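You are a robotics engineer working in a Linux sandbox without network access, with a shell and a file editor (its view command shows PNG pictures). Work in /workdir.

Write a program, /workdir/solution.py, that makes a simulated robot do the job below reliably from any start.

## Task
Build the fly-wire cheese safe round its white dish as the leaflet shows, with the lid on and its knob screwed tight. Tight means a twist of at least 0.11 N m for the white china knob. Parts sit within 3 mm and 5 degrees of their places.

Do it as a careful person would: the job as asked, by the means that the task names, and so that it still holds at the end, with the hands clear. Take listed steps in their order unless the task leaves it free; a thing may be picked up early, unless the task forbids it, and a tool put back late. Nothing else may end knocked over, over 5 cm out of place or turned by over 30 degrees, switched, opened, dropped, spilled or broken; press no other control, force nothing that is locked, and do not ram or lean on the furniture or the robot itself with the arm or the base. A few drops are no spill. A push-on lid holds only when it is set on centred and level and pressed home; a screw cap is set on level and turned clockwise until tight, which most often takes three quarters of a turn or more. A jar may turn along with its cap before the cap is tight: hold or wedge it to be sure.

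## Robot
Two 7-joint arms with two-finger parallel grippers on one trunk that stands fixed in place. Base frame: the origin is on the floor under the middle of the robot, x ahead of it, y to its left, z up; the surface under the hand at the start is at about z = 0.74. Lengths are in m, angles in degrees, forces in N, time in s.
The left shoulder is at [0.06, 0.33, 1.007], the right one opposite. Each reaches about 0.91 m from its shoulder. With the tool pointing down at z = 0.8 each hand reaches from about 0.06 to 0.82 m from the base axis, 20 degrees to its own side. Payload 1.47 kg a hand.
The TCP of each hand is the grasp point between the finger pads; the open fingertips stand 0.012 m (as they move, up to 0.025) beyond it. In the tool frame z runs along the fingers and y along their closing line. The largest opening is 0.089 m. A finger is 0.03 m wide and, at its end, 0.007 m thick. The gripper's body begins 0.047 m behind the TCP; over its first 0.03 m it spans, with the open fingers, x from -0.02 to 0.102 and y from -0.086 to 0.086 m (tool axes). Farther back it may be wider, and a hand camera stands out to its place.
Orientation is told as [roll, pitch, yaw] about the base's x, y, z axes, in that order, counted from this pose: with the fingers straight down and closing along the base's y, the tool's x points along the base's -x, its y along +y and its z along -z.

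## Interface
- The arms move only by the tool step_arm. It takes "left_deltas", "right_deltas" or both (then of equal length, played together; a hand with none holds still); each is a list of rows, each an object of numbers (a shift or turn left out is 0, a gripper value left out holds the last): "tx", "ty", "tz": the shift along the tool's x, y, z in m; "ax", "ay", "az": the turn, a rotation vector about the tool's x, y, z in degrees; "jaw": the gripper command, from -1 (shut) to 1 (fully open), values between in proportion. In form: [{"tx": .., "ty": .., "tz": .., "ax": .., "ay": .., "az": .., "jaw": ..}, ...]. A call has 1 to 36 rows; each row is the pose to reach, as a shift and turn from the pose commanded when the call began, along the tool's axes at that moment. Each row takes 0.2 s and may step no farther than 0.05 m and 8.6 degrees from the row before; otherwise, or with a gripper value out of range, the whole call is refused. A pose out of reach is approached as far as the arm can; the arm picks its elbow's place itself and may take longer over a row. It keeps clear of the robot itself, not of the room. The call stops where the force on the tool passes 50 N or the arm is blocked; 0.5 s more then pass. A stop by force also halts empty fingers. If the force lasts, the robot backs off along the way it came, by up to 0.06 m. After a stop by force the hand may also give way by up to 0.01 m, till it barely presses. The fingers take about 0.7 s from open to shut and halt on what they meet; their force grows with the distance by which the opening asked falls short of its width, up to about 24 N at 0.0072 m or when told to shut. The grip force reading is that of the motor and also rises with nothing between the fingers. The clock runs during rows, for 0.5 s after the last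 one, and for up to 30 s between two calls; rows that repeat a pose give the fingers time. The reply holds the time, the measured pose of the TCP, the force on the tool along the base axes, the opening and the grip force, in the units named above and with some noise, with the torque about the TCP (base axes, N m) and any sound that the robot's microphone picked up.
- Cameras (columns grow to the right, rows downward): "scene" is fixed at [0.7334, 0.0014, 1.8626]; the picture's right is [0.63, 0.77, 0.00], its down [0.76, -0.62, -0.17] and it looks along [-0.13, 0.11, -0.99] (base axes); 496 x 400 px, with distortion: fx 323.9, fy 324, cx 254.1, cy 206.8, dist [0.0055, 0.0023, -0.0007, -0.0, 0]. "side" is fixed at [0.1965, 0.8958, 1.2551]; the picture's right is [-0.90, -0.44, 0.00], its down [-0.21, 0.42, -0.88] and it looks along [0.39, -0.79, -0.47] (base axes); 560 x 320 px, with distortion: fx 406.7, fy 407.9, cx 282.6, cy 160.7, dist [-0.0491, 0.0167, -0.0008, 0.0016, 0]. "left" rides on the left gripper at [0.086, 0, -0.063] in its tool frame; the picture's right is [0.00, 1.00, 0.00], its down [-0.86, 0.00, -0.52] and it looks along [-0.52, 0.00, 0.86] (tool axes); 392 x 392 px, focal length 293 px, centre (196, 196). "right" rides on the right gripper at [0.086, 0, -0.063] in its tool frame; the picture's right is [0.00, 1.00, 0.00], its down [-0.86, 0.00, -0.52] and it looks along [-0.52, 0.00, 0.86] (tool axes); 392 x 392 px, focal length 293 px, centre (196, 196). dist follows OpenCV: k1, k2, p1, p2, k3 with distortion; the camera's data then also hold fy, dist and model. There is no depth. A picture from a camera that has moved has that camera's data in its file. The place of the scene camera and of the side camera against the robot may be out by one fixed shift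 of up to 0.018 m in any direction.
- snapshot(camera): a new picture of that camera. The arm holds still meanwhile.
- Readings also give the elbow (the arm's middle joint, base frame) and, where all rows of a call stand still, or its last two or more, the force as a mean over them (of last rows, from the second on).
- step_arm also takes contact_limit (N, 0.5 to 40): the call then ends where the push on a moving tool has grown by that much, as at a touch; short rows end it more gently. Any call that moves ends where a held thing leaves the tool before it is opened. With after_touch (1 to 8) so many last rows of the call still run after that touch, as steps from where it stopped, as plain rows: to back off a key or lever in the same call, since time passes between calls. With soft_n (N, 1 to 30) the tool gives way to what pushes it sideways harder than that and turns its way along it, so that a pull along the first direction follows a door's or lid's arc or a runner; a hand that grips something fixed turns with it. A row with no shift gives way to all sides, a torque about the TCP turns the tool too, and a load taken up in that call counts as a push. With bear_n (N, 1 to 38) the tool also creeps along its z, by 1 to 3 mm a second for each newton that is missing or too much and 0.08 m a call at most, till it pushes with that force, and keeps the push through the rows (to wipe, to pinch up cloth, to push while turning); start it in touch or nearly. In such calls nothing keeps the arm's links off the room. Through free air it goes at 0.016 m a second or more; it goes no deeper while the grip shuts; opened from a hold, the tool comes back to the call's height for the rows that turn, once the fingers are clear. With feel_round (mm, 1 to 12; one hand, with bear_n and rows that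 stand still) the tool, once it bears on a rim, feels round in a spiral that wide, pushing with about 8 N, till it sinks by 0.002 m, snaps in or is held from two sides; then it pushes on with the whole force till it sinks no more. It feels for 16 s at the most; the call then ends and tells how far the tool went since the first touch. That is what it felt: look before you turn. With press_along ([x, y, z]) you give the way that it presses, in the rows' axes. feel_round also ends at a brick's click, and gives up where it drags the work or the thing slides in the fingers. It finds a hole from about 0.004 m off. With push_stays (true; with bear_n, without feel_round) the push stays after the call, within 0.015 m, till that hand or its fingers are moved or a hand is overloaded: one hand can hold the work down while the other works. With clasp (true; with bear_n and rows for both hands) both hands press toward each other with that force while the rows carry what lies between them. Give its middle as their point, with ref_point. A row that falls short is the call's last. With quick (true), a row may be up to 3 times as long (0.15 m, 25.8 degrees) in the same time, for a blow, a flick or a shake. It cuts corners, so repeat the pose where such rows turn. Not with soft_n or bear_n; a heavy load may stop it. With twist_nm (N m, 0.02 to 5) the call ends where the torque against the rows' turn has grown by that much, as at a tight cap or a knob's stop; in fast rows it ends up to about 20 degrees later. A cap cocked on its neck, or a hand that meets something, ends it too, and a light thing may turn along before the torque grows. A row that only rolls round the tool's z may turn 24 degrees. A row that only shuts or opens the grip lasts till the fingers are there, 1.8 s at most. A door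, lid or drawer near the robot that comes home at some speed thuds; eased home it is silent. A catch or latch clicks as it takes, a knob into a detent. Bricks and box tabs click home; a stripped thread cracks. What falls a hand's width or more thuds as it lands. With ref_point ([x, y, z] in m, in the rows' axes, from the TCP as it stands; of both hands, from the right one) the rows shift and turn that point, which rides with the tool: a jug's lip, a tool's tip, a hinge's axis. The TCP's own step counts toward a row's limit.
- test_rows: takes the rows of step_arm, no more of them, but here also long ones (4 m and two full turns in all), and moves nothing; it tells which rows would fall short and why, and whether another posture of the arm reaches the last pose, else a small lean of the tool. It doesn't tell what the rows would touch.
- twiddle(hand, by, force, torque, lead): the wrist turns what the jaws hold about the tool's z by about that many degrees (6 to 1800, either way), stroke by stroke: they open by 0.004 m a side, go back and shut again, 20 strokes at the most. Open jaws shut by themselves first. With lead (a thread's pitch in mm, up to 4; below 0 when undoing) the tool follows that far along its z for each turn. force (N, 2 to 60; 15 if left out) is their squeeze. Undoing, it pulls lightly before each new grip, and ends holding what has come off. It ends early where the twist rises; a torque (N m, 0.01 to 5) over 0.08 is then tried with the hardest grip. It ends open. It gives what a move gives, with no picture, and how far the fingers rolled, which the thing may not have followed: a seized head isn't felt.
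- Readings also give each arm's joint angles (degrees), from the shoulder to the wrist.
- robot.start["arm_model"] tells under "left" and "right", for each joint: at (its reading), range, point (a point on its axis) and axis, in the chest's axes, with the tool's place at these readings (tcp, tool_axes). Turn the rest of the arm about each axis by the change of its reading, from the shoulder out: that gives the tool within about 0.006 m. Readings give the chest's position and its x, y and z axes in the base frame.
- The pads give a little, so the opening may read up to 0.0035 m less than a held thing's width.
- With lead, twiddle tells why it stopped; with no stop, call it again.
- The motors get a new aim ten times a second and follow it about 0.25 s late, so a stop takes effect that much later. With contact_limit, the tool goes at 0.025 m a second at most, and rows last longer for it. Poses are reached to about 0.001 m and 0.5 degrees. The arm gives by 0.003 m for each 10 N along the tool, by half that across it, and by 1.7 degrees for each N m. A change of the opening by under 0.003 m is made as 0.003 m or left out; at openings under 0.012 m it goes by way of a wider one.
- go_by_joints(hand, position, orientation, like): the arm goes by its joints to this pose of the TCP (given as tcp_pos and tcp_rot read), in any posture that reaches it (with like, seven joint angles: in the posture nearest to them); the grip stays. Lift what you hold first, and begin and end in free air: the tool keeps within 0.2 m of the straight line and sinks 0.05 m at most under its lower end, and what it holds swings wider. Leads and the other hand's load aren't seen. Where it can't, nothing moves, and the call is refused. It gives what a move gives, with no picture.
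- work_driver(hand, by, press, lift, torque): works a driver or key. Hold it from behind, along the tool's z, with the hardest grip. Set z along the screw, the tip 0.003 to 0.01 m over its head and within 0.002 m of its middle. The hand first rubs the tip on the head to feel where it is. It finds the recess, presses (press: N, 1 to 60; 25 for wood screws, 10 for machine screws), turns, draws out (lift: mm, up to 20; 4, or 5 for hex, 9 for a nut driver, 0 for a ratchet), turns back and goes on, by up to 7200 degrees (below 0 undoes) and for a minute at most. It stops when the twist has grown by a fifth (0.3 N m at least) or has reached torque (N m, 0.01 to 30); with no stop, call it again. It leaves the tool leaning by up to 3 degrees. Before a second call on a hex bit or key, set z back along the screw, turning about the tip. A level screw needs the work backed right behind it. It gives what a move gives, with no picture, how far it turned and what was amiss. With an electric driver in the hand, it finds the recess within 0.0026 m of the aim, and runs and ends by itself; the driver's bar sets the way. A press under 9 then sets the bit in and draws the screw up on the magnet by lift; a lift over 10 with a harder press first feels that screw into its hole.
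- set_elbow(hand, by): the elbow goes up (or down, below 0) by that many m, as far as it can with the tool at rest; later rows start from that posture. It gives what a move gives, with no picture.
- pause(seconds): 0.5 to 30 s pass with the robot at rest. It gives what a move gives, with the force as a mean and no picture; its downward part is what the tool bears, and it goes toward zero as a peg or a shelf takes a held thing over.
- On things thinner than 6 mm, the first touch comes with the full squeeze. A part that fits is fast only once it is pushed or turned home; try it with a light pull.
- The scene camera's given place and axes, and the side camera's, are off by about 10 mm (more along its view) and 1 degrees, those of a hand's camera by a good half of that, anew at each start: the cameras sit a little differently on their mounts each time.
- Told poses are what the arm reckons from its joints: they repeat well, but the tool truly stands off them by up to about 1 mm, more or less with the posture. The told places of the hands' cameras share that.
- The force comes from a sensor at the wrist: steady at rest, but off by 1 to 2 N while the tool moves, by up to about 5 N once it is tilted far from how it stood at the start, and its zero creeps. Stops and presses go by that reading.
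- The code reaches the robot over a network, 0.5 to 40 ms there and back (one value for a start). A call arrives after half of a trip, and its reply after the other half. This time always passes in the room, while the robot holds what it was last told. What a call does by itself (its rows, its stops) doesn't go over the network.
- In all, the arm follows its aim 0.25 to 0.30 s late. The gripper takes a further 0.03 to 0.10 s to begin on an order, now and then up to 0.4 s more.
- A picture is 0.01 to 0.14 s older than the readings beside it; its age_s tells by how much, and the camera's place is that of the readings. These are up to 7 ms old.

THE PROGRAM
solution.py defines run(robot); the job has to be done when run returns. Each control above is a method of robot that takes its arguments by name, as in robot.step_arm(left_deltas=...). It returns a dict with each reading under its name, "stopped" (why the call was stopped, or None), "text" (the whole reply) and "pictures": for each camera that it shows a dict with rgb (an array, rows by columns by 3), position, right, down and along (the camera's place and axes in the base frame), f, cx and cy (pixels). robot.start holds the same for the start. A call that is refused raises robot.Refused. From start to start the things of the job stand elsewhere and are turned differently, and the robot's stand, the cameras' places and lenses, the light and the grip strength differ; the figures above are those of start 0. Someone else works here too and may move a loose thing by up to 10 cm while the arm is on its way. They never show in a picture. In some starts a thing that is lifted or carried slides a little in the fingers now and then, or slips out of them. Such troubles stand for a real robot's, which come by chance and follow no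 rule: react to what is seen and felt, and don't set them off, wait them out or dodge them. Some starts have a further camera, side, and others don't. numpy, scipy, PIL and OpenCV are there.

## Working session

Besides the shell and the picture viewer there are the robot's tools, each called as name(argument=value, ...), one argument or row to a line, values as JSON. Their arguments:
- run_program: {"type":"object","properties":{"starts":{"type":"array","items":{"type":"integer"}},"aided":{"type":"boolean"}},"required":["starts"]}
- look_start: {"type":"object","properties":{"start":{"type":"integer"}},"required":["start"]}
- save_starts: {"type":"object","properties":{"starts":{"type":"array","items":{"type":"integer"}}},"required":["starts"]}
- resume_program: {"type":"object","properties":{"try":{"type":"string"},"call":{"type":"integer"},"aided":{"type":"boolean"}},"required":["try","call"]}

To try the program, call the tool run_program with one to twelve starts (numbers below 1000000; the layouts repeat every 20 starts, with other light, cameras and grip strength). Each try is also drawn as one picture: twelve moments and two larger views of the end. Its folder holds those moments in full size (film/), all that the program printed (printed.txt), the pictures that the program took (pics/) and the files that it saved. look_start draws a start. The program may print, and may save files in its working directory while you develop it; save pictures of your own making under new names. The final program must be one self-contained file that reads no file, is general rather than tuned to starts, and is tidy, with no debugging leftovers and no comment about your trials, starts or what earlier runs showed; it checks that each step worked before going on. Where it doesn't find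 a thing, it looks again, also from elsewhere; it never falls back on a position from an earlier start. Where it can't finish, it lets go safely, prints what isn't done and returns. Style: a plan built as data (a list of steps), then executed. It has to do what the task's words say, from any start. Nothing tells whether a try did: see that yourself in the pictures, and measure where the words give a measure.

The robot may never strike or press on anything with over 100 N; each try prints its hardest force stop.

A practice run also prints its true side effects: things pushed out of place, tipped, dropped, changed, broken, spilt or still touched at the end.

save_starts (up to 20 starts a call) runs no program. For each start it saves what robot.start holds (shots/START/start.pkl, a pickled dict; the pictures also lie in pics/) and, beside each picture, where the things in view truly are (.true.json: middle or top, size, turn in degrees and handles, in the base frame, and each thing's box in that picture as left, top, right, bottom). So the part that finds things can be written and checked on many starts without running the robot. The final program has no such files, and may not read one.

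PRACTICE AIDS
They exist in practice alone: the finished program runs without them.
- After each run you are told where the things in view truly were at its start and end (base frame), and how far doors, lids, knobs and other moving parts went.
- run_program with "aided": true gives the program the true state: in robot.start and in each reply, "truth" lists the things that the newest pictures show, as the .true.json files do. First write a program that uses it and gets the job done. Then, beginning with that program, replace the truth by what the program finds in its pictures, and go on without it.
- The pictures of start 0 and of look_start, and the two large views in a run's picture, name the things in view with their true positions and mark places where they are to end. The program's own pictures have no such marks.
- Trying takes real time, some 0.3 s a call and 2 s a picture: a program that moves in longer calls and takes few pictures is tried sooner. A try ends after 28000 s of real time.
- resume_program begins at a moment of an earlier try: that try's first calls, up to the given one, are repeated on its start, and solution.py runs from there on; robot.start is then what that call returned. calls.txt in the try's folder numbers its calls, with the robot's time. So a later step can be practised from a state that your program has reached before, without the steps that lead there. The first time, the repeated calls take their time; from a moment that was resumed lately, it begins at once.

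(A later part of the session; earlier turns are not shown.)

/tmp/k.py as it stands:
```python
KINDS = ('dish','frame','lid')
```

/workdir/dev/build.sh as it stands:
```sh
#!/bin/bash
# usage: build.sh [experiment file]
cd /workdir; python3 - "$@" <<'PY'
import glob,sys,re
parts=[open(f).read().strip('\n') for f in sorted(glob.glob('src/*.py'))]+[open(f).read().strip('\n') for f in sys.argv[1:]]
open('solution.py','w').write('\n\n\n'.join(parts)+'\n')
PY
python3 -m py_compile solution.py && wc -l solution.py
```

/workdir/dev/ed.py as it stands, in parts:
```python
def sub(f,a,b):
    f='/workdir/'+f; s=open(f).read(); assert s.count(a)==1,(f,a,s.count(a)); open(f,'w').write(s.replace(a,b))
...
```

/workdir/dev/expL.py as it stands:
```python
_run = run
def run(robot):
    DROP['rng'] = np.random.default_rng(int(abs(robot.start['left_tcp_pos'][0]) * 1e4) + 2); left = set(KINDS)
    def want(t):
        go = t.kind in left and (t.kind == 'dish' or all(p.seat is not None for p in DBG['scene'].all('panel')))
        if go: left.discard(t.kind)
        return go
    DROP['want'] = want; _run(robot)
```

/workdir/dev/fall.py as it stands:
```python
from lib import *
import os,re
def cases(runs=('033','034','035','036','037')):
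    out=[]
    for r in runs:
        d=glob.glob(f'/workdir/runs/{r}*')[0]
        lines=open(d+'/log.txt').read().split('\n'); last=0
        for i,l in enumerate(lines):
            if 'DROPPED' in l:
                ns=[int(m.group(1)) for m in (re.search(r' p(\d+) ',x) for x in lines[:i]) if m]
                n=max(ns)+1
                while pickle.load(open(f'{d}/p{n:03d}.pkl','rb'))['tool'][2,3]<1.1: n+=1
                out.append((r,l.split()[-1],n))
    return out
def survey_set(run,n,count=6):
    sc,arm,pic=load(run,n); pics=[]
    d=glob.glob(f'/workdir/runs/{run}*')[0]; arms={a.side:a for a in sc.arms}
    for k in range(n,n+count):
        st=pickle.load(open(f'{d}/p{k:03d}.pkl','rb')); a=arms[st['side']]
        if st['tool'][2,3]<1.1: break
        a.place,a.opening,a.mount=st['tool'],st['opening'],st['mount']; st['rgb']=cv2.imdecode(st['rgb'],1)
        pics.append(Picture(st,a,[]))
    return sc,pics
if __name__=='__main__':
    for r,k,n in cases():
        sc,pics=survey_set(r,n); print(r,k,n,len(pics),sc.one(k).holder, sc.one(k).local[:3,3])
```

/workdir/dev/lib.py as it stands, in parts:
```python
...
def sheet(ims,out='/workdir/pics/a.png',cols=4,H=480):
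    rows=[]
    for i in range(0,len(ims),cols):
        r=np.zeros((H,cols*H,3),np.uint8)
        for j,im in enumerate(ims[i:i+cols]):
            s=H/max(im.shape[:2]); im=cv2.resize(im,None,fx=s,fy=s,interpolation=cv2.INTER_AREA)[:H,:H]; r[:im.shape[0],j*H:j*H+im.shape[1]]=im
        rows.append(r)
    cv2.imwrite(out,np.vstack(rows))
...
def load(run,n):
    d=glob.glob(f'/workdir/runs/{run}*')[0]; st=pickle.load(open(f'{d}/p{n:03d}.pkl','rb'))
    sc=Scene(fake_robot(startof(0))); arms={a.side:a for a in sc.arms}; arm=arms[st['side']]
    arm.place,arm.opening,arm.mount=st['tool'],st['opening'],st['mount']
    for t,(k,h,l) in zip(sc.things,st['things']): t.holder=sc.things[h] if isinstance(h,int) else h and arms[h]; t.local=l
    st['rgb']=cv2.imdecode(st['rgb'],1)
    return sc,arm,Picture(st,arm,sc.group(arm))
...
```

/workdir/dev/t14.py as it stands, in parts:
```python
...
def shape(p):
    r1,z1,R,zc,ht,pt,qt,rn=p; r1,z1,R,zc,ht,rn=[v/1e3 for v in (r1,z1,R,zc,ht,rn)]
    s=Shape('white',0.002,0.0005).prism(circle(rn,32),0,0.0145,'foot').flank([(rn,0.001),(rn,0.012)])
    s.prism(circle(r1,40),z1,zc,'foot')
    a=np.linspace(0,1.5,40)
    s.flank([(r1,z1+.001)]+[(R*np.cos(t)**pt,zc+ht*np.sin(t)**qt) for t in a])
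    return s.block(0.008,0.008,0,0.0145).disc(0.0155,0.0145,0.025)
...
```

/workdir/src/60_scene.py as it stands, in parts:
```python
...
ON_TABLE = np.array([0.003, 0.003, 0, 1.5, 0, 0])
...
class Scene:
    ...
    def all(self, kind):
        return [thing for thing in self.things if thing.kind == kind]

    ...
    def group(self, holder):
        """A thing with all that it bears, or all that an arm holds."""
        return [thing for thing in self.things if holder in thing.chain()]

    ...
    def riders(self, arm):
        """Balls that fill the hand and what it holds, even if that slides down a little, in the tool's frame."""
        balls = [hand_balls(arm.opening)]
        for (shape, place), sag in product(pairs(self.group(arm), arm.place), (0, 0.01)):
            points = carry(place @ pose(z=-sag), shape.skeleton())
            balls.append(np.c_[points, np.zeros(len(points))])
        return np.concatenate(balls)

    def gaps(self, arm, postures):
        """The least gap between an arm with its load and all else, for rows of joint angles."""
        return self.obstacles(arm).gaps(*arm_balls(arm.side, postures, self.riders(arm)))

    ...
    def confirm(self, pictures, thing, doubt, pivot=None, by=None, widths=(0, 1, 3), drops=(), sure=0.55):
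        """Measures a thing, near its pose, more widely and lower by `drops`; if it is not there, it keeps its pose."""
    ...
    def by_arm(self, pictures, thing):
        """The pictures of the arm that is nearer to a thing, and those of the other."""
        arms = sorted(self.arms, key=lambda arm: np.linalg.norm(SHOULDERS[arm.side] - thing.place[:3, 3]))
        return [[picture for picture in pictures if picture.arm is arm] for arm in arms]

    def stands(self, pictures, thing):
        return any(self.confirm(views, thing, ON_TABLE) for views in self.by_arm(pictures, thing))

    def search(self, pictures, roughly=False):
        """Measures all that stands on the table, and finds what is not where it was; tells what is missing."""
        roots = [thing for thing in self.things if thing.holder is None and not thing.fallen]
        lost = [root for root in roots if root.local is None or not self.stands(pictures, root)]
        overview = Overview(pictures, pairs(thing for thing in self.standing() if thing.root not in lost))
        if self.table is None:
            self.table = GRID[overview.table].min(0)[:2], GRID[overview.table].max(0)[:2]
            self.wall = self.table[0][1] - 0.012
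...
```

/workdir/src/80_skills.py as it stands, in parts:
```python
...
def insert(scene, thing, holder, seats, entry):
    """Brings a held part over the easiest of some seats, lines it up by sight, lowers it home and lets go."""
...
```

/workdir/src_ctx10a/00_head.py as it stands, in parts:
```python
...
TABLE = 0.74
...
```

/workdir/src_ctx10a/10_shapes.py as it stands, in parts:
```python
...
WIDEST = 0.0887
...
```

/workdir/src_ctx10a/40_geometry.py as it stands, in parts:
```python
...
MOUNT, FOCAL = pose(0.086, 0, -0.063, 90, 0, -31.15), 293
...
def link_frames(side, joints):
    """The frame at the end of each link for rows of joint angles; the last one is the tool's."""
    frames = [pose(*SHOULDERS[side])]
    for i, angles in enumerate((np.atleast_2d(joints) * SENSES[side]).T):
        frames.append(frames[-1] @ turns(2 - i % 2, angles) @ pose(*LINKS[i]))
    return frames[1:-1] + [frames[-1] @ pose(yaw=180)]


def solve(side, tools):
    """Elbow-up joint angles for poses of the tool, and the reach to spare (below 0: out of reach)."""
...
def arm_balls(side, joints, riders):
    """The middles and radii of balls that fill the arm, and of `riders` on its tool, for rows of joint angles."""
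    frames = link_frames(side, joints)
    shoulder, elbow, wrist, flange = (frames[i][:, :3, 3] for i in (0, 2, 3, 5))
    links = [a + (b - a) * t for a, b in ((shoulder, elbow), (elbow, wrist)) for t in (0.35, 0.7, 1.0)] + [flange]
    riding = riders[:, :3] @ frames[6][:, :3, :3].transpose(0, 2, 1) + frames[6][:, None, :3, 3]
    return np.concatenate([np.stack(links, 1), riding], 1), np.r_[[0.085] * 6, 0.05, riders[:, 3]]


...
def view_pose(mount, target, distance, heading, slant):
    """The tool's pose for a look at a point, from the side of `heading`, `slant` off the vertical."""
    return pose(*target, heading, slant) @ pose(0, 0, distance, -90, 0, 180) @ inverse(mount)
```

resume_program(
  try="025_start84",
  call=201,
)

```text
start 84: the program ran to its end; ended at 441 s after 74 calls; force stops 0; side effects: none; picture: runs/042_start84/film.png
truly, at the start (base frame, m): oak safe base middle [0.402, -0.175, 0.751], turned -123.0 degrees; grooved corner post middle [0.355, 0.19, 0.811], turned -123.0 degrees; fly-wire panel middle [0.436, 0.045, 0.798], turned -88.0 degrees; grooved corner post middle [0.326, 0.144, 0.811], turned -33.0 degrees; fly-wire panel middle [0.482, 0.046, 0.798], turned -88.0 degrees; grooved corner post middle [0.297, 0.099, 0.811], turned -123.0 degrees; fly-wire panel middle [0.528, 0.048, 0.798], turned -88.0 degrees; grooved corner post middle [0.268, 0.053, 0.811], turned 147.0 degrees; fly-wire panel middle [0.574, 0.049, 0.798], turned -88.0 degrees; white cheese dish middle [0.61, 0.248, 0.754], turned -180.0 degrees; square top frame middle [0.343, -0.432, 0.747], turned -120.0 degrees; green safe lid middle [0.625, -0.457, 0.759], turned -91.0 degrees; white china knob middle [0.568, -0.229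, 0.754], turned 96.0 degrees; post rack middle [0.312, 0.122, 0.751], turned -123.0 degrees; cheese safe leaflet middle [0.736, -0.122, 0.873], turned -96.0 degrees; panel rack middle [0.505, 0.047, 0.75], turned -88.0 degrees
truly, at the end (base frame, m): oak safe base middle [0.402, -0.175, 0.751], turned -123.0 degrees; grooved corner post middle [0.502, -0.154, 0.811], turned 147.0 degrees; fly-wire panel middle [0.463, -0.215, 0.814], turned -123.0 degrees; grooved corner post middle [0.424, -0.275, 0.811], turned 57.0 degrees; fly-wire panel middle [0.363, -0.236, 0.814], turned -33.0 degrees; grooved corner post middle [0.302, -0.197, 0.811], turned -33.0 degrees; fly-wire panel middle [0.441, -0.115, 0.814], turned 147.0 degrees; grooved corner post middle [0.381, -0.076, 0.811], turned -123.0 degrees; fly-wire panel middle [0.574, 0.049, 0.798], turned -88.0 degrees; white cheese dish middle [0.402, -0.176, 0.77], turned 147.0 degrees; square top frame middle [0.343, -0.432, 0.747], turned -120.0 degrees; green safe lid middle [0.625, -0.457, 0.759], turned -91.0 degrees; white china knob middle [0.568, -0.229, 0.754], turned 96.0 degrees; panel rack middle [0.505, 0.047, 0.75], turned -88.0 degrees; cheese safe leaflet middle [0.736, -0.122, 0.873], turned -96.0 degrees; post rack middle [0.311, 0.122, 0.751], turned -123.0 degrees
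truly, parts that move: living room light switch slides from 0 (shut) to 3 (open) mm: -0 at the start, -0 to -0 on the way, -0 at the end
slide panel 2 into the grooves True
slide panel 3 into the grooves True
```

```bash
cd /workdir; cp -r src src_ctx10b; dev/build.sh dev/dbg.py dev/drop.py /tmp/k.py dev/expL.py
```

```text
1777 solution.py
```

resume_program(
  try="028_start102",
  call=1,
)

```text
start 102: the program ran to its end; ended at 1129 s after 582 calls; force stops 0; side effects: none; picture: runs/043_start102/film.png
truly, at the start (base frame, m): oak safe base middle [0.533, -0.03, 0.751], turned -89.0 degrees; grooved corner post middle [0.392, 0.151, 0.811], turned -103.0 degrees; fly-wire panel middle [0.523, 0.198, 0.798], turned -83.0 degrees; grooved corner post middle [0.38, 0.099, 0.811], turned -13.0 degrees; fly-wire panel middle [0.568, 0.204, 0.798], turned -83.0 degrees; grooved corner post middle [0.367, 0.046, 0.811], turned -103.0 degrees; fly-wire panel middle [0.614, 0.209, 0.798], turned -83.0 degrees; grooved corner post middle [0.355, -0.006, 0.811], turned 167.0 degrees; fly-wire panel middle [0.66, 0.214, 0.798], turned -83.0 degrees; white cheese dish middle [0.46, 0.401, 0.754], turned 97.0 degrees; square top frame middle [0.467, -0.23, 0.747], turned -88.0 degrees; green safe lid middle [0.672, -0.344, 0.759], turned 173.0 degrees; white china knob middle [0.426, -0.435, 0.754], turned -61.0 degrees; post rack middle [0.374, 0.073, 0.751], turned -103.0 degrees; living room light switch middle [0.45, -0.587, 1.15], slid to -0.0 (shut 0.0, open 0.003); panel rack middle [0.591, 0.206, 0.75], turned -83.0 degrees
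truly, at the end (base frame, m): oak safe base middle [0.533, -0.03, 0.751], turned -89.0 degrees; grooved corner post middle [0.607, -0.1, 0.812], turned 91.0 degrees; fly-wire panel middle [0.605, -0.028, 0.814], turned -89.0 degrees; grooved corner post middle [0.604, 0.044, 0.812], turned -179.0 degrees; fly-wire panel middle [0.535, -0.102, 0.814], turned -179.0 degrees; grooved corner post middle [0.463, -0.103, 0.812], turned 1.0 degrees; fly-wire panel middle [0.533, 0.043, 0.814], turned -179.0 degrees; grooved corner post middle [0.46, 0.041, 0.811], turned -89.0 degrees; fly-wire panel middle [0.462, -0.031, 0.814], turned 91.0 degrees; white cheese dish middle [0.534, -0.03, 0.77], turned -42.0 degrees; square top frame middle [0.534, -0.028, 0.874], turned -89.0 degrees; green safe lid middle [0.642, -0.147, 0.813], turned 110.0 degrees; white china knob middle [0.426, -0.435, 0.754], turned -61.0 degrees; living room light switch middle [0.45, -0.587, 1.15], slid to -0.0 (shut 0.0, open 0.003)
truly, parts that move: living room light switch slides from 0 (shut) to 3 (open) mm: -0 at the start, -0 to -0 on the way, -0 at the end
DROPPED dish at share 0.52, foot [0.546, 0.147, 0.17]
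put the dish into the recess: the dish has slipped out of the fingers
DROPPED frame at share 0.95, foot [0.504, -0.03, 0.187]
set the top frame on the pegs: the frame has slipped out of the fingers
DROPPED lid at share 0.79, foot [0.577, -0.085, 0.192]
put the lid on: the lid has slipped out of the fingers
put the lid on: not found: lid
put the lid on: not found: lid
put the lid on: not found: lid
Not done: put the lid on; set the knob on its stud; screw the knob tight; take the hands clear
```

resume_program(
  try="028_start105",
  call=1,
)

```text
start 105: the program ran to its end; ended at 926 s after 603 calls; force stops 0; side effects: none; picture: runs/044_start105/film.png
truly, at the start (base frame, m): oak safe base middle [0.509, -0.039, 0.751], turned 85.0 degrees; grooved corner post middle [0.487, 0.285, 0.811], turned -69.0 degrees; fly-wire panel middle [0.661, 0.207, 0.798], turned -102.0 degrees; grooved corner post middle [0.506, 0.235, 0.811], turned 21.0 degrees; fly-wire panel middle [0.706, 0.198, 0.798], turned -102.0 degrees; grooved corner post middle [0.526, 0.184, 0.811], turned -69.0 degrees; fly-wire panel middle [0.751, 0.188, 0.798], turned -102.0 degrees; grooved corner post middle [0.545, 0.134, 0.811], turned -159.0 degrees; fly-wire panel middle [0.796, 0.179, 0.798], turned -102.0 degrees; white cheese dish middle [0.725, 0.373, 0.754], turned -88.0 degrees; square top frame middle [0.58, -0.345, 0.747], turned -108.0 degrees; green safe lid middle [0.727, -0.104, 0.759], turned 4.0 degrees; white china knob middle [0.778, -0.313, 0.754], turned -104.0 degrees; post rack middle [0.516, 0.209, 0.751], turned -69.0 degrees; panel rack middle [0.729, 0.193, 0.75], turned -102.0 degrees
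truly, at the end (base frame, m): oak safe base middle [0.509, -0.039, 0.751], turned 85.0 degrees; grooved corner post middle [0.575, -0.116, 0.811], turned 86.0 degrees; fly-wire panel middle [0.581, -0.044, 0.814], turned -95.0 degrees; grooved corner post middle [0.587, 0.027, 0.811], turned 175.0 degrees; fly-wire panel middle [0.503, -0.11, 0.814], turned -5.0 degrees; grooved corner post middle [0.432, -0.104, 0.811], turned -5.0 degrees; fly-wire panel middle [0.516, 0.033, 0.814], turned 175.0 degrees; grooved corner post middle [0.444, 0.039, 0.811], turned -95.0 degrees; fly-wire panel middle [0.438, -0.032, 0.814], turned 85.0 degrees; white cheese dish middle [0.509, -0.04, 0.77], turned -99.0 degrees; square top frame middle [0.509, -0.039, 0.874], turned -95.0 degrees; green safe lid middle [0.509, -0.039, 0.892], turned 84.0 degrees; white china knob middle [0.509, -0.039, 0.916], turned -18.0 degrees; living room light switch middle [0.55, -0.587, 1.15], slid to -0.0 (shut 0.0, open 0.003)
truly, parts that move: living room light switch slides from 0 (shut) to 3 (open) mm: -0 at the start, -0 to -0 on the way, -0 at the end
put the dish into the recess: the dish was not gripped
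DROPPED dish at share 0.61, foot [0.595, 0.047, 0.169]
put the dish into the recess: the dish has slipped out of the fingers
DROPPED frame at share 0.30, foot [0.567, -0.325, 0.18]
set the top frame on the pegs: the frame has slipped out of the fingers
DROPPED lid at share 0.35, foot [0.727, -0.106, 0.211]
put the lid on: the lid has slipped out of the fingers
The cheese safe is built and its knob is tight.
```

resume_program(
  try="028_start106",
  call=1,
)

```text
start 106: the program ran to its end; ended at 939 s after 580 calls; force stops 0; side effects: none; picture: runs/045_start106/film.png
truly, at the start (base frame, m): oak safe base middle [0.572, -0.038, 0.751], turned -89.0 degrees; grooved corner post middle [0.46, 0.259, 0.811], turned -90.0 degrees; fly-wire panel middle [0.592, 0.152, 0.798], turned -59.0 degrees; grooved corner post middle [0.46, 0.205, 0.811], turned 0.0 degrees; fly-wire panel middle [0.632, 0.176, 0.798], turned -59.0 degrees; grooved corner post middle [0.46, 0.151, 0.811], turned -90.0 degrees; fly-wire panel middle [0.671, 0.2, 0.798], turned -59.0 degrees; grooved corner post middle [0.46, 0.097, 0.811], turned 180.0 degrees; fly-wire panel middle [0.71, 0.225, 0.798], turned -59.0 degrees; white cheese dish middle [0.478, 0.383, 0.754], turned -115.0 degrees; square top frame middle [0.502, -0.478, 0.747], turned -174.0 degrees; green safe lid middle [0.487, -0.268, 0.759], turned -62.0 degrees; white china knob middle [0.694, -0.434, 0.754], turned 119.0 degrees; post rack middle [0.46, 0.178, 0.751], turned -90.0 degrees; panel rack middle [0.651, 0.188, 0.75], turned -59.0 degrees
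truly, at the end (base frame, m): oak safe base middle [0.572, -0.038, 0.751], turned -89.0 degrees; grooved corner post middle [0.644, -0.109, 0.811], turned 91.0 degrees; fly-wire panel middle [0.644, -0.037, 0.814], turned -90.0 degrees; grooved corner post middle [0.643, 0.035, 0.811], turned -179.0 degrees; fly-wire panel middle [0.572, -0.11, 0.814], turned 0.0 degrees; grooved corner post middle [0.5, -0.11, 0.811], turned 1.0 degrees; fly-wire panel middle [0.571, 0.034, 0.814], turned 0.0 degrees; grooved corner post middle [0.499, 0.034, 0.811], turned -89.0 degrees; fly-wire panel middle [0.5, -0.038, 0.814], turned -90.0 degrees; white cheese dish middle [0.573, -0.037, 0.77], turned -98.0 degrees; square top frame middle [0.572, -0.038, 0.874], turned 0.0 degrees; green safe lid middle [0.572, -0.038, 0.892], turned 179.0 degrees; white china knob middle [0.572, -0.038, 0.916], turned 28.0 degrees; living room light switch middle [0.5, -0.587, 1.15], slid to -0.0 (shut 0.0, open 0.003)
truly, parts that move: living room light switch slides from 0 (shut) to 3 (open) mm: -0 at the start, -0 to -0 on the way, -0 at the end
DROPPED dish at share 0.65, foot [0.586, 0.051, 0.168]
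put the dish into the recess: the dish has slipped out of the fingers
DROPPED frame at share 0.24, foot [0.586, -0.35, 0.116]
set the top frame on the pegs: the frame has slipped out of the fingers
put the lid on: the lid is not where it was
DROPPED lid at share 0.51, foot [0.515, -0.184, 0.206]
put the lid on: the lid has slipped out of the fingers
The cheese safe is built and its knob is tight.
```

resume_program(
  try="028_start110",
  call=1,
)

```text
start 110: the program ran to its end; ended at 904 s after 562 calls; force stops 0; side effects: none; picture: runs/046_start110/film.png
truly, at the start (base frame, m): oak safe base middle [0.552, -0.063, 0.751], turned 100.0 degrees; grooved corner post middle [0.527, 0.282, 0.811], turned -89.0 degrees; fly-wire panel middle [0.63, 0.166, 0.798], turned -89.0 degrees; grooved corner post middle [0.528, 0.228, 0.811], turned 1.0 degrees; fly-wire panel middle [0.676, 0.167, 0.798], turned -89.0 degrees; grooved corner post middle [0.529, 0.174, 0.811], turned -89.0 degrees; fly-wire panel middle [0.722, 0.168, 0.798], turned -89.0 degrees; grooved corner post middle [0.53, 0.12, 0.811], turned -179.0 degrees; fly-wire panel middle [0.768, 0.169, 0.798], turned -89.0 degrees; white cheese dish middle [0.661, 0.331, 0.754], turned -28.0 degrees; square top frame middle [0.484, -0.331, 0.747], turned 94.0 degrees; green safe lid middle [0.671, -0.267, 0.759], turned -89.0 degrees; white china knob middle [0.809, -0.346, 0.754], turned -139.0 degrees; post rack middle [0.529, 0.201, 0.751], turned -89.0 degrees; panel rack middle [0.699, 0.167, 0.75], turned -89.0 degrees
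truly, at the end (base frame, m): oak safe base middle [0.552, -0.063, 0.751], turned 100.0 degrees; grooved corner post middle [0.635, -0.121, 0.811], turned 100.0 degrees; fly-wire panel middle [0.564, -0.134, 0.814], turned 10.0 degrees; grooved corner post middle [0.493, -0.147, 0.811], turned 10.0 degrees; fly-wire panel middle [0.623, -0.05, 0.814], turned -80.0 degrees; grooved corner post middle [0.61, 0.02, 0.811], turned -170.0 degrees; fly-wire panel middle [0.481, -0.075, 0.814], turned 100.0 degrees; grooved corner post middle [0.468, -0.005, 0.811], turned -80.0 degrees; fly-wire panel middle [0.539, 0.008, 0.814], turned -170.0 degrees; white cheese dish middle [0.552, -0.063, 0.77], turned -19.0 degrees; square top frame middle [0.552, -0.063, 0.874], turned -80.0 degrees; green safe lid middle [0.552, -0.063, 0.892], turned 99.0 degrees; white china knob middle [0.552, -0.063, 0.916], turned 56.0 degrees; living room light switch middle [0.55, -0.587, 1.15], slid to -0.0 (shut 0.0, open 0.003)
truly, parts that move: living room light switch slides from 0 (shut) to 3 (open) mm: -0 at the start, -0 to -0 on the way, -0 at the end
DROPPED dish at share 0.09, foot [0.663, 0.331, 0.126]
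put the dish into the recess: the dish has slipped out of the fingers
DROPPED frame at share 0.15, foot [0.49, -0.33, 0.126]
set the top frame on the pegs: the frame has slipped out of the fingers
DROPPED lid at share 0.61, foot [0.624, -0.159, 0.209]
put the lid on: the lid has slipped out of the fingers
The cheese safe is built and its knob is tight.
```

resume_program(
  try="028_start115",
  call=1,
)

```text
start 115: the program ran to its end; ended at 507 s after 328 calls; force stops 0; side effects: none; picture: runs/047_start115/film.png
truly, at the start (base frame, m): oak safe base middle [0.727, 0.052, 0.751], turned 104.0 degrees; grooved corner post middle [0.568, 0.338, 0.811], turned -92.0 degrees; fly-wire panel middle [0.679, 0.267, 0.798], turned -82.0 degrees; grooved corner post middle [0.566, 0.284, 0.811], turned -2.0 degrees; fly-wire panel middle [0.725, 0.273, 0.798], turned -82.0 degrees; grooved corner post middle [0.564, 0.23, 0.811], turned -92.0 degrees; fly-wire panel middle [0.77, 0.279, 0.798], turned -82.0 degrees; grooved corner post middle [0.563, 0.176, 0.811], turned 178.0 degrees; fly-wire panel middle [0.816, 0.285, 0.798], turned -82.0 degrees; white cheese dish middle [0.761, 0.461, 0.754], turned 58.0 degrees; square top frame middle [0.547, -0.204, 0.747], turned -3.0 degrees; green safe lid middle [0.738, -0.21, 0.759], turned -6.0 degrees; white china knob middle [0.603, -0.384, 0.754], turned -172.0 degrees; post rack middle [0.565, 0.257, 0.751], turned -92.0 degrees
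truly, at the end (base frame, m): oak safe base middle [0.609, 0.033, 0.751], turned 104.0 degrees; grooved corner post middle [0.696, -0.02, 0.811], turned 104.0 degrees; fly-wire panel middle [0.668, 0.238, 0.798], turned -61.0 degrees; grooved corner post middle [0.661, 0.12, 0.811], turned -166.0 degrees; fly-wire panel middle [0.704, 0.258, 0.798], turned -61.0 degrees; grooved corner post middle [0.556, -0.054, 0.811], turned 14.0 degrees; fly-wire panel middle [0.752, 0.284, 0.798], turned -61.0 degrees; grooved corner post middle [0.522, 0.086, 0.811], turned -76.0 degrees; fly-wire panel middle [0.789, 0.304, 0.798], turned -62.0 degrees; white cheese dish middle [0.61, 0.034, 0.77], turned 36.0 degrees; square top frame middle [0.547, -0.204, 0.747], turned -3.0 degrees; green safe lid middle [0.738, -0.21, 0.759], turned -6.0 degrees; white china knob middle [0.603, -0.384, 0.754], turned -172.0 degrees; living room light switch middle [0.6, -0.487, 1.15], slid to -0.0 (shut 0.0, open 0.003)
truly, parts that move: living room light switch slides from 0 (shut) to 3 (open) mm: -0 at the start, -0 to -0 on the way, -0 at the end
DROPPED dish at share 0.53, foot [0.704, 0.185, 0.162]
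put the dish into the recess: the dish has slipped out of the fingers
slide panel 1 into the grooves: the panel_rack is not where it was
slide panel 1 into the grooves: the right arm was stopped on its way
slide panel 1 into the grooves: the panel_rack is not where it was
slide panel 1 into the grooves: the right arm was stopped on its way
Not done: slide panel 1 into the grooves; slide panel 2 into the grooves; slide panel 3 into the grooves; slide panel 4 into the grooves; set the top frame on the pegs; put the lid on; set the knob on its stud; screw the knob tight; take the hands clear
```

```bash
cd /workdir; grep -n -A400 "== slide panel 1" runs/047_start115/log.txt | grep -v " base \| lid \| frame \| knob \| dish \|post_rack" | cut -c1-220 | head -50
```

```text
310:335 == slide panel 1 into the grooves
311-341    p46 panel_rack 0.32/519 [-0.5 -0.1  0.3]
312-341    p46 panel_rack 0.44/519 [-1.9 -0.2  0.3]
313-341    p46 panel_rack 0.44/519 [-1.9 -0.2  0.3]
314-341   take RAISED Trouble('the panel_rack is not where it was')
322-370    p47 panel_rack 0.45/1577 [-2.7 -0.5  0.2]
323-370    p47 panel_rack 0.47/1593 [-3.5 -0.5 -0.3]
324-370    p47 panel_rack 0.48/1594 [-3.5 -0.5 -0.3]
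325-370    p50 panel_rack 0.53/188 [ 0.7 -0.5 -0.4]
326-370    p50 panel_rack 0.56/182 [-1.  -0.7  0.1]
327-370    p50 panel_rack 0.51/227 [16.3 -0.4  1. ]
332-370    p47 panel_rack 0.47/1589 [-1.7 -2.8 -0.2]
333-370    p47 panel_rack 0.48/1594 [-1.8 -2.8 -0.3]
334-370    p47 panel_rack 0.47/1593 [-1.8 -2.8 -0.3]
335-370    p50 panel_rack 0.54/182 [ 0.6 -2.9  0.1]
336-370    p50 panel_rack 0.55/182 [ 0.7 -2.9  0.1]
337-370    p50 panel_rack 0.56/182 [ 0.7 -3.   0.1]
338-370    p47 panel_rack 0.32/1678 [-0.3 -2.2  0.3]
339-370    p47 panel_rack 0.34/1677 [-0.1 -4.4  0.3]
340-370    p47 panel_rack 0.33/1676 [-0.1 -4.3  0.3]
341-370    p50 panel_rack 0.29/249 [-0.8  0.3  1.1]
342-370    p50 panel_rack 0.43/263 [ 3.4 -4.4  0.2]
343-370    p50 panel_rack 0.43/263 [ 3.5 -4.4  0.2]
344-370    p47 panel_rack 0.22/1474 [-2.3 -1.4 -0.4]
345-370    p47 panel_rack 0.23/1475 [-2.7 -1.3 -0.1]
346-370    p47 panel_rack 0.32/1521 [-23.6  -1.2  -0. ]
347-370    p50 panel_rack 0.39/257 [ 0.8 -1.3  0.3]
348-370    p50 panel_rack 0.48/246 [-5.1 -1.   1.5]
349-370    p50 panel_rack 0.49/246 [-5.2 -1.   1.5]
350-400    stop r stopped (right hand): the arm was blocked (forearm on something outsid [ 422.4 -257.8 1188.1] F [-0.4 -0.5 -0.3]
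351-400   survey RAISED Trouble('the right arm was stopped on its way')
359-431    p56 panel_rack 0.48/1585 [-3.3 -0.5 -0.1]
360-431    p56 panel_rack 0.48/1588 [-3.3 -0.5 -0.1]
361-431    p56 panel_rack 0.48/1588 [-3.3 -0.5 -0.1]
362-431    p59 panel_rack 0.51/191 [ 0.1  0.4 -0.3]
363-431    p59 panel_rack 0.58/189 [-2.   0.2  0.3]
364-431    p59 panel_rack 0.55/227 [14.8  0.5  1.4]
369-431   survey 
370:431 == slide panel 1 into the grooves
371-443    p62 panel_rack 0.36/435 [-0.6 -1.   0.1]
372-443    p62 panel_rack 0.42/448 [-1.  -1.1 -0.1]
373-443    p62 panel_rack 0.42/448 [-1.  -1.1 -0.1]
374-443   take RAISED Trouble('the panel_rack is not where it was')
382-474    p63 panel_rack 0.49/1586 [-1.2 -0.6 -0.5]
383-474    p63 panel_rack 0.49/1586 [-1.2 -0.7 -0.5]
384-474    p63 panel_rack 0.49/1586 [-1.2 -0.7 -0.5]
385-474    p66 panel_rack 0.53/183 [ 0.5 -0.1 -0.2]
386-474    p66 panel_rack 0.54/183 [ 0.5 -0.1 -0.1]
387-474    p66 panel_rack 0.55/224 [17.5  0.   0.1]
392-474    p63 panel_rack 0.50/1585 [-1.5 -2.7 -0.5]
```

```bash
cd /workdir; sed -n '350p' runs/047_start115/log.txt; grep -n "stop" runs/047_start115/log.txt | cut -c1-200; awk '$2>368 && $2<412' runs/047_start115/calls.txt | cut -c1-200 | tr '\n' ';'; grep -h "blocked" runs/0[2-4]*/log.txt | cut -c1-160; cd dev; python3 - <<'EOF'
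from fall import *
S=pickle.load(open('scenes.pkl','rb'))[15]; print(S['wall'],S['table'])
for n in range(47,58):
    st=pickle.load(open(f'/workdir/runs/047_start115/p{n:03d}.pkl','rb')); print(n,st['side'],st['tool'][:3,3],solve(st['side'],st['tool'])[0][0].round())
sc,arm,pic=load('047',55); sc.wall=S['wall']; arm=sc.arms[1]; arm.mount=MOUNT; arm.opening=WIDEST
for shift in ((0,0),(-0.1,-0.03),(-0.02,0.05)):
  for x, y, heading, slant in ((0.6, 0.28, 0, -5), (0.55, 0.05, -90, 0), (0.55, 0.27, 90, 0)):
    view = view_pose(MOUNT, (x + shift[0], (y + shift[1]) * -1, TABLE), 0.55, heading * -1, slant); q,sp=solve('right',view)
    fr=link_frames('right',q)
    print(shift,view[:3,3],q[0].round(),sp,sc.gaps(arm,q),'elbow',fr[2][0,:3,3],'wrist',fr[3][0,:3,3])
EOF
```

```text
400    stop r stopped (right hand): the arm was blocked (forearm on something outsid [ 422.4 -257.8 1188.1] F [-0.4 -0.5 -0.3]
113:182    stop l stopped in row 7 (left hand): the force on the tool changed by as much [615.   80.5 798.4] F [-0.1  0.4  0.3]
151:219    stop l stopped in row 4 (left hand): the force on the tool changed by as much [692.6 -21.3 861.2] F [0.5 0.4 0.1]
199:260    stop l stopped in row 4 (left hand): the force on the tool changed by as much [660.9 120.5 861.5] F [0.1 0.  0.3]
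247:295    stop l stopped in row 4 (left hand): the force on the tool changed by as much [554.7 -54.7 861.7] F [-0.2  0.6  0.9]
298:328    stop l stopped in row 4 (left hand): the force on the tool changed by as much [521.3  86.2 876.2] F [-0.3  0.3 -0.2]
299:331    stop l stopped in row 4 (left hand): the force on the tool changed by as much [521.8  86.2 861.7] F [-0.2  0.2  0. ]
350:400    stop r stopped (right hand): the arm was blocked (forearm on something outsid [ 422.4 -257.8 1188.1] F [-0.4 -0.5 -0.3]
351:400   survey RAISED Trouble('the right arm was stopped on its way')
410:506    stop r stopped (right hand): the arm was blocked (forearm on something outsid [ 421.8 -258.6 1187.4] F [-0.5 -0.5 -0.2]
411:506   survey RAISED Trouble('the right arm was stopped on its way')
250 369.0 s go_by_joints;251 370.1 s pause;252 370.1 s snapshot;253 380.1 s step_arm;254 383.1 s go_by_joints;255 384.9 s go_by_joints;256 386.0 s pause;257 386.0 s snapshot;258 388.6 s go_by_joints;259 389.6 s pause;260 389.6 s snapshot;261 394.1 s go_by_joints;262 395.1 s pause;263 395.1 s snapshot;264 396.1 s step_arm;265 399.1 s go_by_joints;266 400.5 s go_by_joints;267 401.4 s step_arm;268 403.4 s go_by_joints;269 405.0 s go_by_joints;270 406.0 s pause;271 406.0 s snapshot;272 408.5 s go_by_joints;273 409.5 s pause;274 409.5 s snapshot;400    stop r stopped (right hand): the arm was blocked (forearm on something outsid [ 422.4 -257.8 1188.1] F [-0.4 -0.5 -0.3]
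506    stop r stopped (right hand): the arm was blocked (forearm on something outsid [ 421.8 -258.6 1187.4] F [-0.5 -0.5 -0.2]
-0.49199999999999977 (array([ 0.438, -0.48 ]), array([0.978, 0.588]))
47 left [0.5199 0.2806 1.1861] [  8. -28.   0. 122.  -6.  50.  10.]
48 left [0.5502 0.091  1.1918] [ 13.   8.  -0.  78.  30.  87. -77.]
49 left [0.5503 0.2289 1.1913] [ 27.  20.  -0.  57. -31. 114. 107.]
50 right [ 0.5199 -0.2802  1.1862] [  8. -28.  -0. 122.  -6.  50.  11.]
51 right [ 0.5502 -0.0916  1.1916] [ 13.   8.   0.  78.  30.  87. -77.]
52 right [ 0.5502 -0.2296  1.1918] [ 27.  20.   0.  58. -30. 114. 107.]
53 left [0.4197 0.2499 1.1858] [ 18. -46.   0. 133. -13.  59.  22.]
54 left [0.4496 0.0607 1.1919] [ 21. -10.   0.  99.  29.  81. -71.]
55 left [0.4498 0.1991 1.1917] [ 35.   3.  -0.  79. -28. 114. 117.]
56 left [0.5199 0.2795 1.1859] [  8. -28.   0. 122.  -6.  50.  11.]
57 left [0.5504 0.0908 1.1913] [ 13.   8.  -0.  78.  30.  87. -76.]
(0, 0) [ 0.5198 -0.28    1.1863] [  8. -28.  -0. 122.  -6.  50.  11.] [0.2273] [0.053] elbow [-0.0302 -0.3428  1.2904] wrist [ 0.3138 -0.2939  1.3417]
(0, 0) [ 0.55   -0.091   1.1916] [ 13.   8.   0.  78.  30.  87. -77.] [0.0726] [0.0692] elbow [ 0.1492 -0.3094  1.2903] wrist [ 0.4761 -0.2339  1.3939]
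(0, 0) [ 0.55   -0.229   1.1916] [ 27.  20.   0.  57. -30. 114. 107.] [0.0291] [0.0855] elbow [ 0.1936 -0.2628  1.2643] wrist [ 0.4772 -0.12    1.4143]
(-0.1, -0.03) [ 0.4198 -0.25    1.1863] [ 18. -46.  -0. 133. -13.  59.  22.] [0.2734] [0.0122] elbow [-0.104  -0.3844  1.2494] wrist [ 0.217  -0.2779  1.3441]
(-0.1, -0.03) [ 0.45   -0.061   1.1916] [ 21. -10.  -0.  99.  29.  81. -71.] [0.1364] [0.0619] elbow [ 0.0595 -0.3302  1.3047] wrist [ 0.378  -0.2096  1.3904]
(-0.1, -0.03) [ 0.45   -0.199   1.1916] [ 35.   3.   0.  79. -28. 114. 117.] [0.0762] [0.0756] elbow [ 0.1146 -0.2913  1.297 ] wrist [ 0.3825 -0.1012  1.4211]
(-0.02, 0.05) [ 0.4998 -0.33    1.1863] [  0. -33.  -0. 126.   0.  51.  -0.] [0.2418] [0.062] elbow [-0.0535 -0.33    1.2822] wrist [ 0.2927 -0.33    1.3409]
(-0.02, 0.05) [ 0.53   -0.141   1.1916] [  7.   2.   0.  85.  31.  89. -82.] [0.0912] [0.0648] elbow [ 0.1208 -0.322   1.2983] wrist [ 0.4548 -0.2781  1.3973]
(-0.02, 0.05) [ 0.53   -0.279   1.1916] [ 22.  10.   0.  72. -30. 108. 105.] [0.0585] [0.0753] elbow [ 0.1531 -0.292   1.2871] wrist [ 0.4566 -0.1681  1.4132]
```

```bash
cd /workdir; cat > solution.py <<'EOF'
def run(robot):
    s = robot.start
    print(s["stopped"]); print(s["right_joint angles"], s["right_elbow"], s["right_tcp_pos"])
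EOF
```

```text
(no output)
```

resume_program(
  try="047_start115",
  call=266,
)

```text
start 115: the program ran to its end; ended at 400 s after 0 calls; force stops 0; side effects: none; picture: runs/048_start115/film.png
truly, at the start (base frame, m): oak safe base middle [0.727, 0.052, 0.751], turned 104.0 degrees; grooved corner post middle [0.568, 0.338, 0.811], turned -92.0 degrees; fly-wire panel middle [0.679, 0.267, 0.798], turned -82.0 degrees; grooved corner post middle [0.566, 0.284, 0.811], turned -2.0 degrees; fly-wire panel middle [0.725, 0.273, 0.798], turned -82.0 degrees; grooved corner post middle [0.564, 0.23, 0.811], turned -92.0 degrees; fly-wire panel middle [0.77, 0.279, 0.798], turned -82.0 degrees; grooved corner post middle [0.563, 0.176, 0.811], turned 178.0 degrees; fly-wire panel middle [0.816, 0.285, 0.798], turned -82.0 degrees; white cheese dish middle [0.761, 0.461, 0.754], turned 58.0 degrees; square top frame middle [0.547, -0.204, 0.747], turned -3.0 degrees; green safe lid middle [0.738, -0.21, 0.759], turned -6.0 degrees; white china knob middle [0.603, -0.384, 0.754], turned -172.0 degrees; post rack middle [0.565, 0.257, 0.751], turned -92.0 degrees
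truly, at the end (base frame, m): oak safe base middle [0.609, 0.033, 0.751], turned 104.0 degrees; grooved corner post middle [0.696, -0.02, 0.811], turned 104.0 degrees; fly-wire panel middle [0.668, 0.238, 0.798], turned -61.0 degrees; grooved corner post middle [0.661, 0.12, 0.811], turned -166.0 degrees; fly-wire panel middle [0.704, 0.258, 0.798], turned -61.0 degrees; grooved corner post middle [0.556, -0.054, 0.811], turned 14.0 degrees; fly-wire panel middle [0.752, 0.284, 0.798], turned -61.0 degrees; grooved corner post middle [0.522, 0.086, 0.811], turned -76.0 degrees; fly-wire panel middle [0.789, 0.304, 0.798], turned -62.0 degrees; white cheese dish middle [0.61, 0.034, 0.77], turned 36.0 degrees; square top frame middle [0.547, -0.204, 0.747], turned -3.0 degrees; green safe lid middle [0.738, -0.21, 0.759], turned -6.0 degrees; white china knob middle [0.603, -0.384, 0.754], turned -172.0 degrees
stopped (right hand): the arm was blocked (forearm on something outside); the commanded pose is now the measured one
[15.1, -45.4, 1.1, 132.5, -10.7, 58.5, 19.2] [-0.106, -0.374, 1.2502] [0.4224, -0.258, 1.1883]
```

```bash
cd /workdir; ls runs/048_start115 runs/048_start115/film; python3 -c "
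import cv2
im=cv2.imread('runs/048_start115/film.png'); print(im.shape)
h=im.shape[0]; cv2.imwrite('pics/a.png',cv2.resize(im[int(h*0.55):],None,fx=0.8,fy=0.8,interpolation=cv2.INTER_AREA))"
```

```text
runs/048_start115:
calls.txt
film
film.png
printed.txt
solution.py

runs/048_start115/film:
00_0s.png
01_24s.png
02_52s.png
03_78s.png
04_102s.png
05_122s.png
06_156s.png
07_185s.png
08_231s.png
09_288s.png
10_339s.png
11_400s.png
(1000, 1280, 3)
```

View /workdir/pics/a.png

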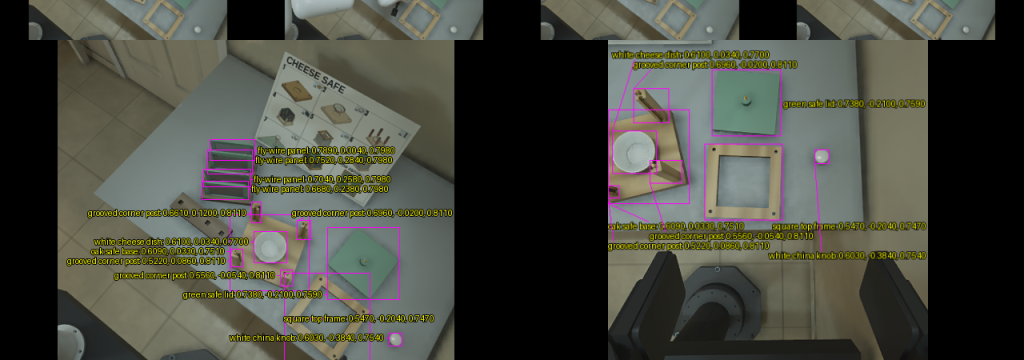

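```bash
cd /workdir/dev; python3 - <<'EOF'
from fall import *
ims=[]
for n in (50,52):
    sc,arm,pic=load('047',n); ims.append((255*(pic.rgb[:,:,::-1]/255.)**0.7).astype(np.uint8))
import glob
print(glob.glob('/workdir/shots/15/pics/*'))
for f in sorted(glob.glob('/workdir/shots/15/pics/*s*e.png')): ims.append((255*(cv2.imread(f)/255.)**0.7).astype(np.uint8))
sheet(ims,cols=2,H=480)
EOF
```

```text
['/workdir/shots/15/pics/000_scene.png', '/workdir/shots/15/pics/000_left.json', '/workdir/shots/15/pics/000_left.png', '/workdir/shots/15/pics/000_side.true.json', '/workdir/shots/15/pics/000_scene.json', '/workdir/shots/15/pics/000_scene.true.json', '/workdir/shots/15/pics/000_right.true.json', '/workdir/shots/15/pics/000_right.png', '/workdir/shots/15/pics/000_left.true.json', '/workdir/shots/15/pics/000_side.json', '/workdir/shots/15/pics/000_right.json', '/workdir/shots/15/pics/000_side.png']
```

View /workdir/pics/a.png

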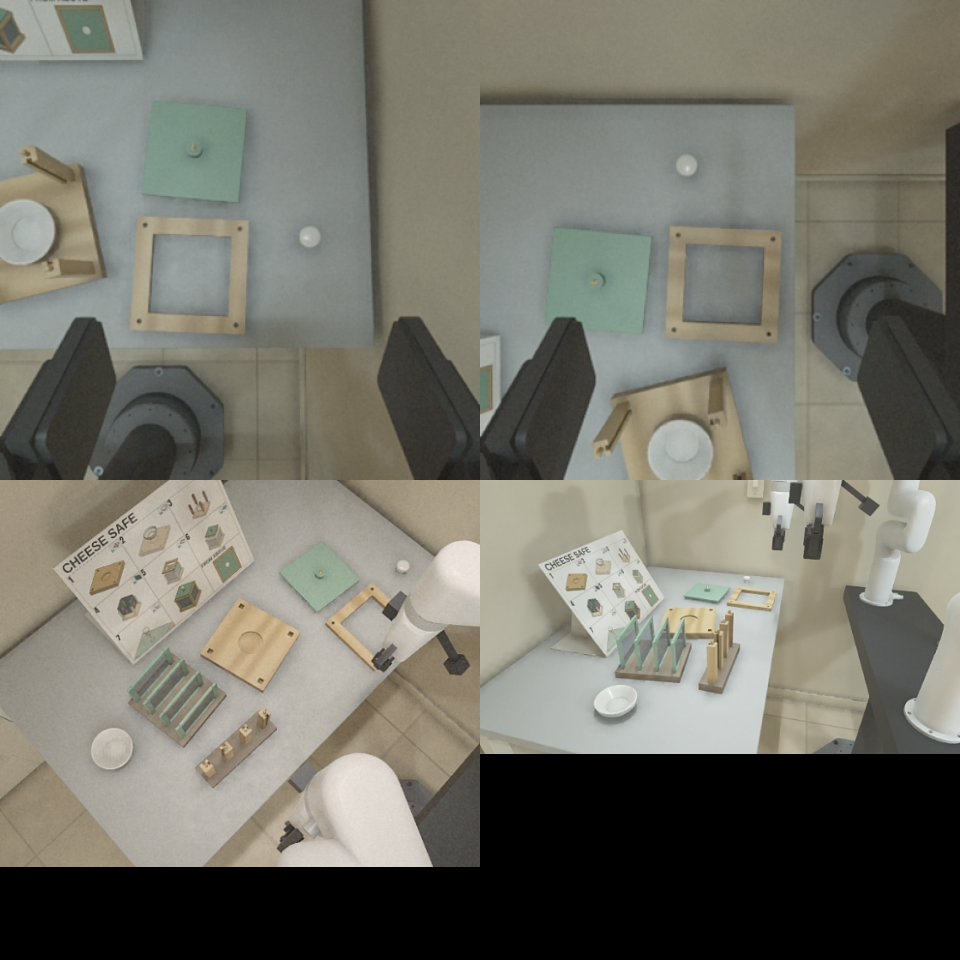

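```bash
cd /workdir; python3 - <<'EOF'
import sys; sys.path.insert(0,'dev')
from ed import *
sub('src/40_geometry.py','''np.r_[[0.085] * 6, 0.05, riders[:, 3]]''','''np.r_[LINK_RADII, riders[:, 3]]''')
f='src/60_scene.py'
sub(f,'''    def stands(self, pictures, thing):
        return any(self.confirm(views, thing, ON_TABLE) for views in self.by_arm(pictures, thing))
''','''    def stands(self, pictures, thing):
        """Measures a thing on the table with what it bears; where racked parts lean, each of them by itself."""
        views = self.by_arm(pictures, thing)
        if any(self.confirm(some, thing, ON_TABLE) for some in views):
            return True
        racked = [part for part in self.group(thing) if part.rack is thing]
        if not (racked and self.confirm(views[0], thing, ON_TABLE, by=[thing], widths=(1,), sure=0.75)):
            return False
        return all([self.confirm(views[0], part, IN_RACK) for part in racked])
''')
sub(f,'''ASKEW =''','''IN_RACK = np.array([0.001, 0.0005, 0, 0.5, 1, 3])
ASKEW =''')
EOF
sed -n 1,30p src/40_geometry.py
```

```text
# --------------------------------------------------------------------------- reach and clearance

SHOULDERS = {"left": np.array([0.06, 0.33, 1.007]), "right": np.array([0.06, -0.33, 1.007])}
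SENSES = {"left": np.array([-1, 1, -1, 1, -1, 1, -1]), "right": np.ones(7)}
LINKS = [(0, 0, 0), (0, 0, 0.293), (0.0525, 0, 0), (-0.0775, 0, 0.3425), (0, 0, 0), (-0.076, 0, 0.097), (0, 0, 0.15)]
DOWN = np.diag([-1.0, 1.0, -1.0, 1.0])
MOUNT, FOCAL = pose(0.086, 0, -0.063, 90, 0, -31.15), 293
PARKING = (0, -42, 0, 125, 0, 60, 0)


def turns(axis, angles):
    """The 4 x 4 matrices of turns about one axis."""
    cos, sin = np.cos(np.radians(angles)), np.sin(np.radians(angles))
    i, j = (axis + 1) % 3, (axis + 2) % 3
    out = np.tile(np.eye(4), (len(cos), 1, 1))
    out[:, i, i] = out[:, j, j] = cos
    out[:, j, i], out[:, i, j] = sin, -sin
    return out


def link_frames(side, joints):
    """The frame at the end of each link for rows of joint angles; the last one is the tool's."""
    frames = [pose(*SHOULDERS[side])]
    for i, angles in enumerate((np.atleast_2d(joints) * SENSES[side]).T):
        frames.append(frames[-1] @ turns(2 - i % 2, angles) @ pose(*LINKS[i]))
    return frames[1:-1] + [frames[-1] @ pose(yaw=180)]


def solve(side, tools):
    """Elbow-up joint angles for poses of the tool, and the reach to spare (below 0: out of reach)."""
```

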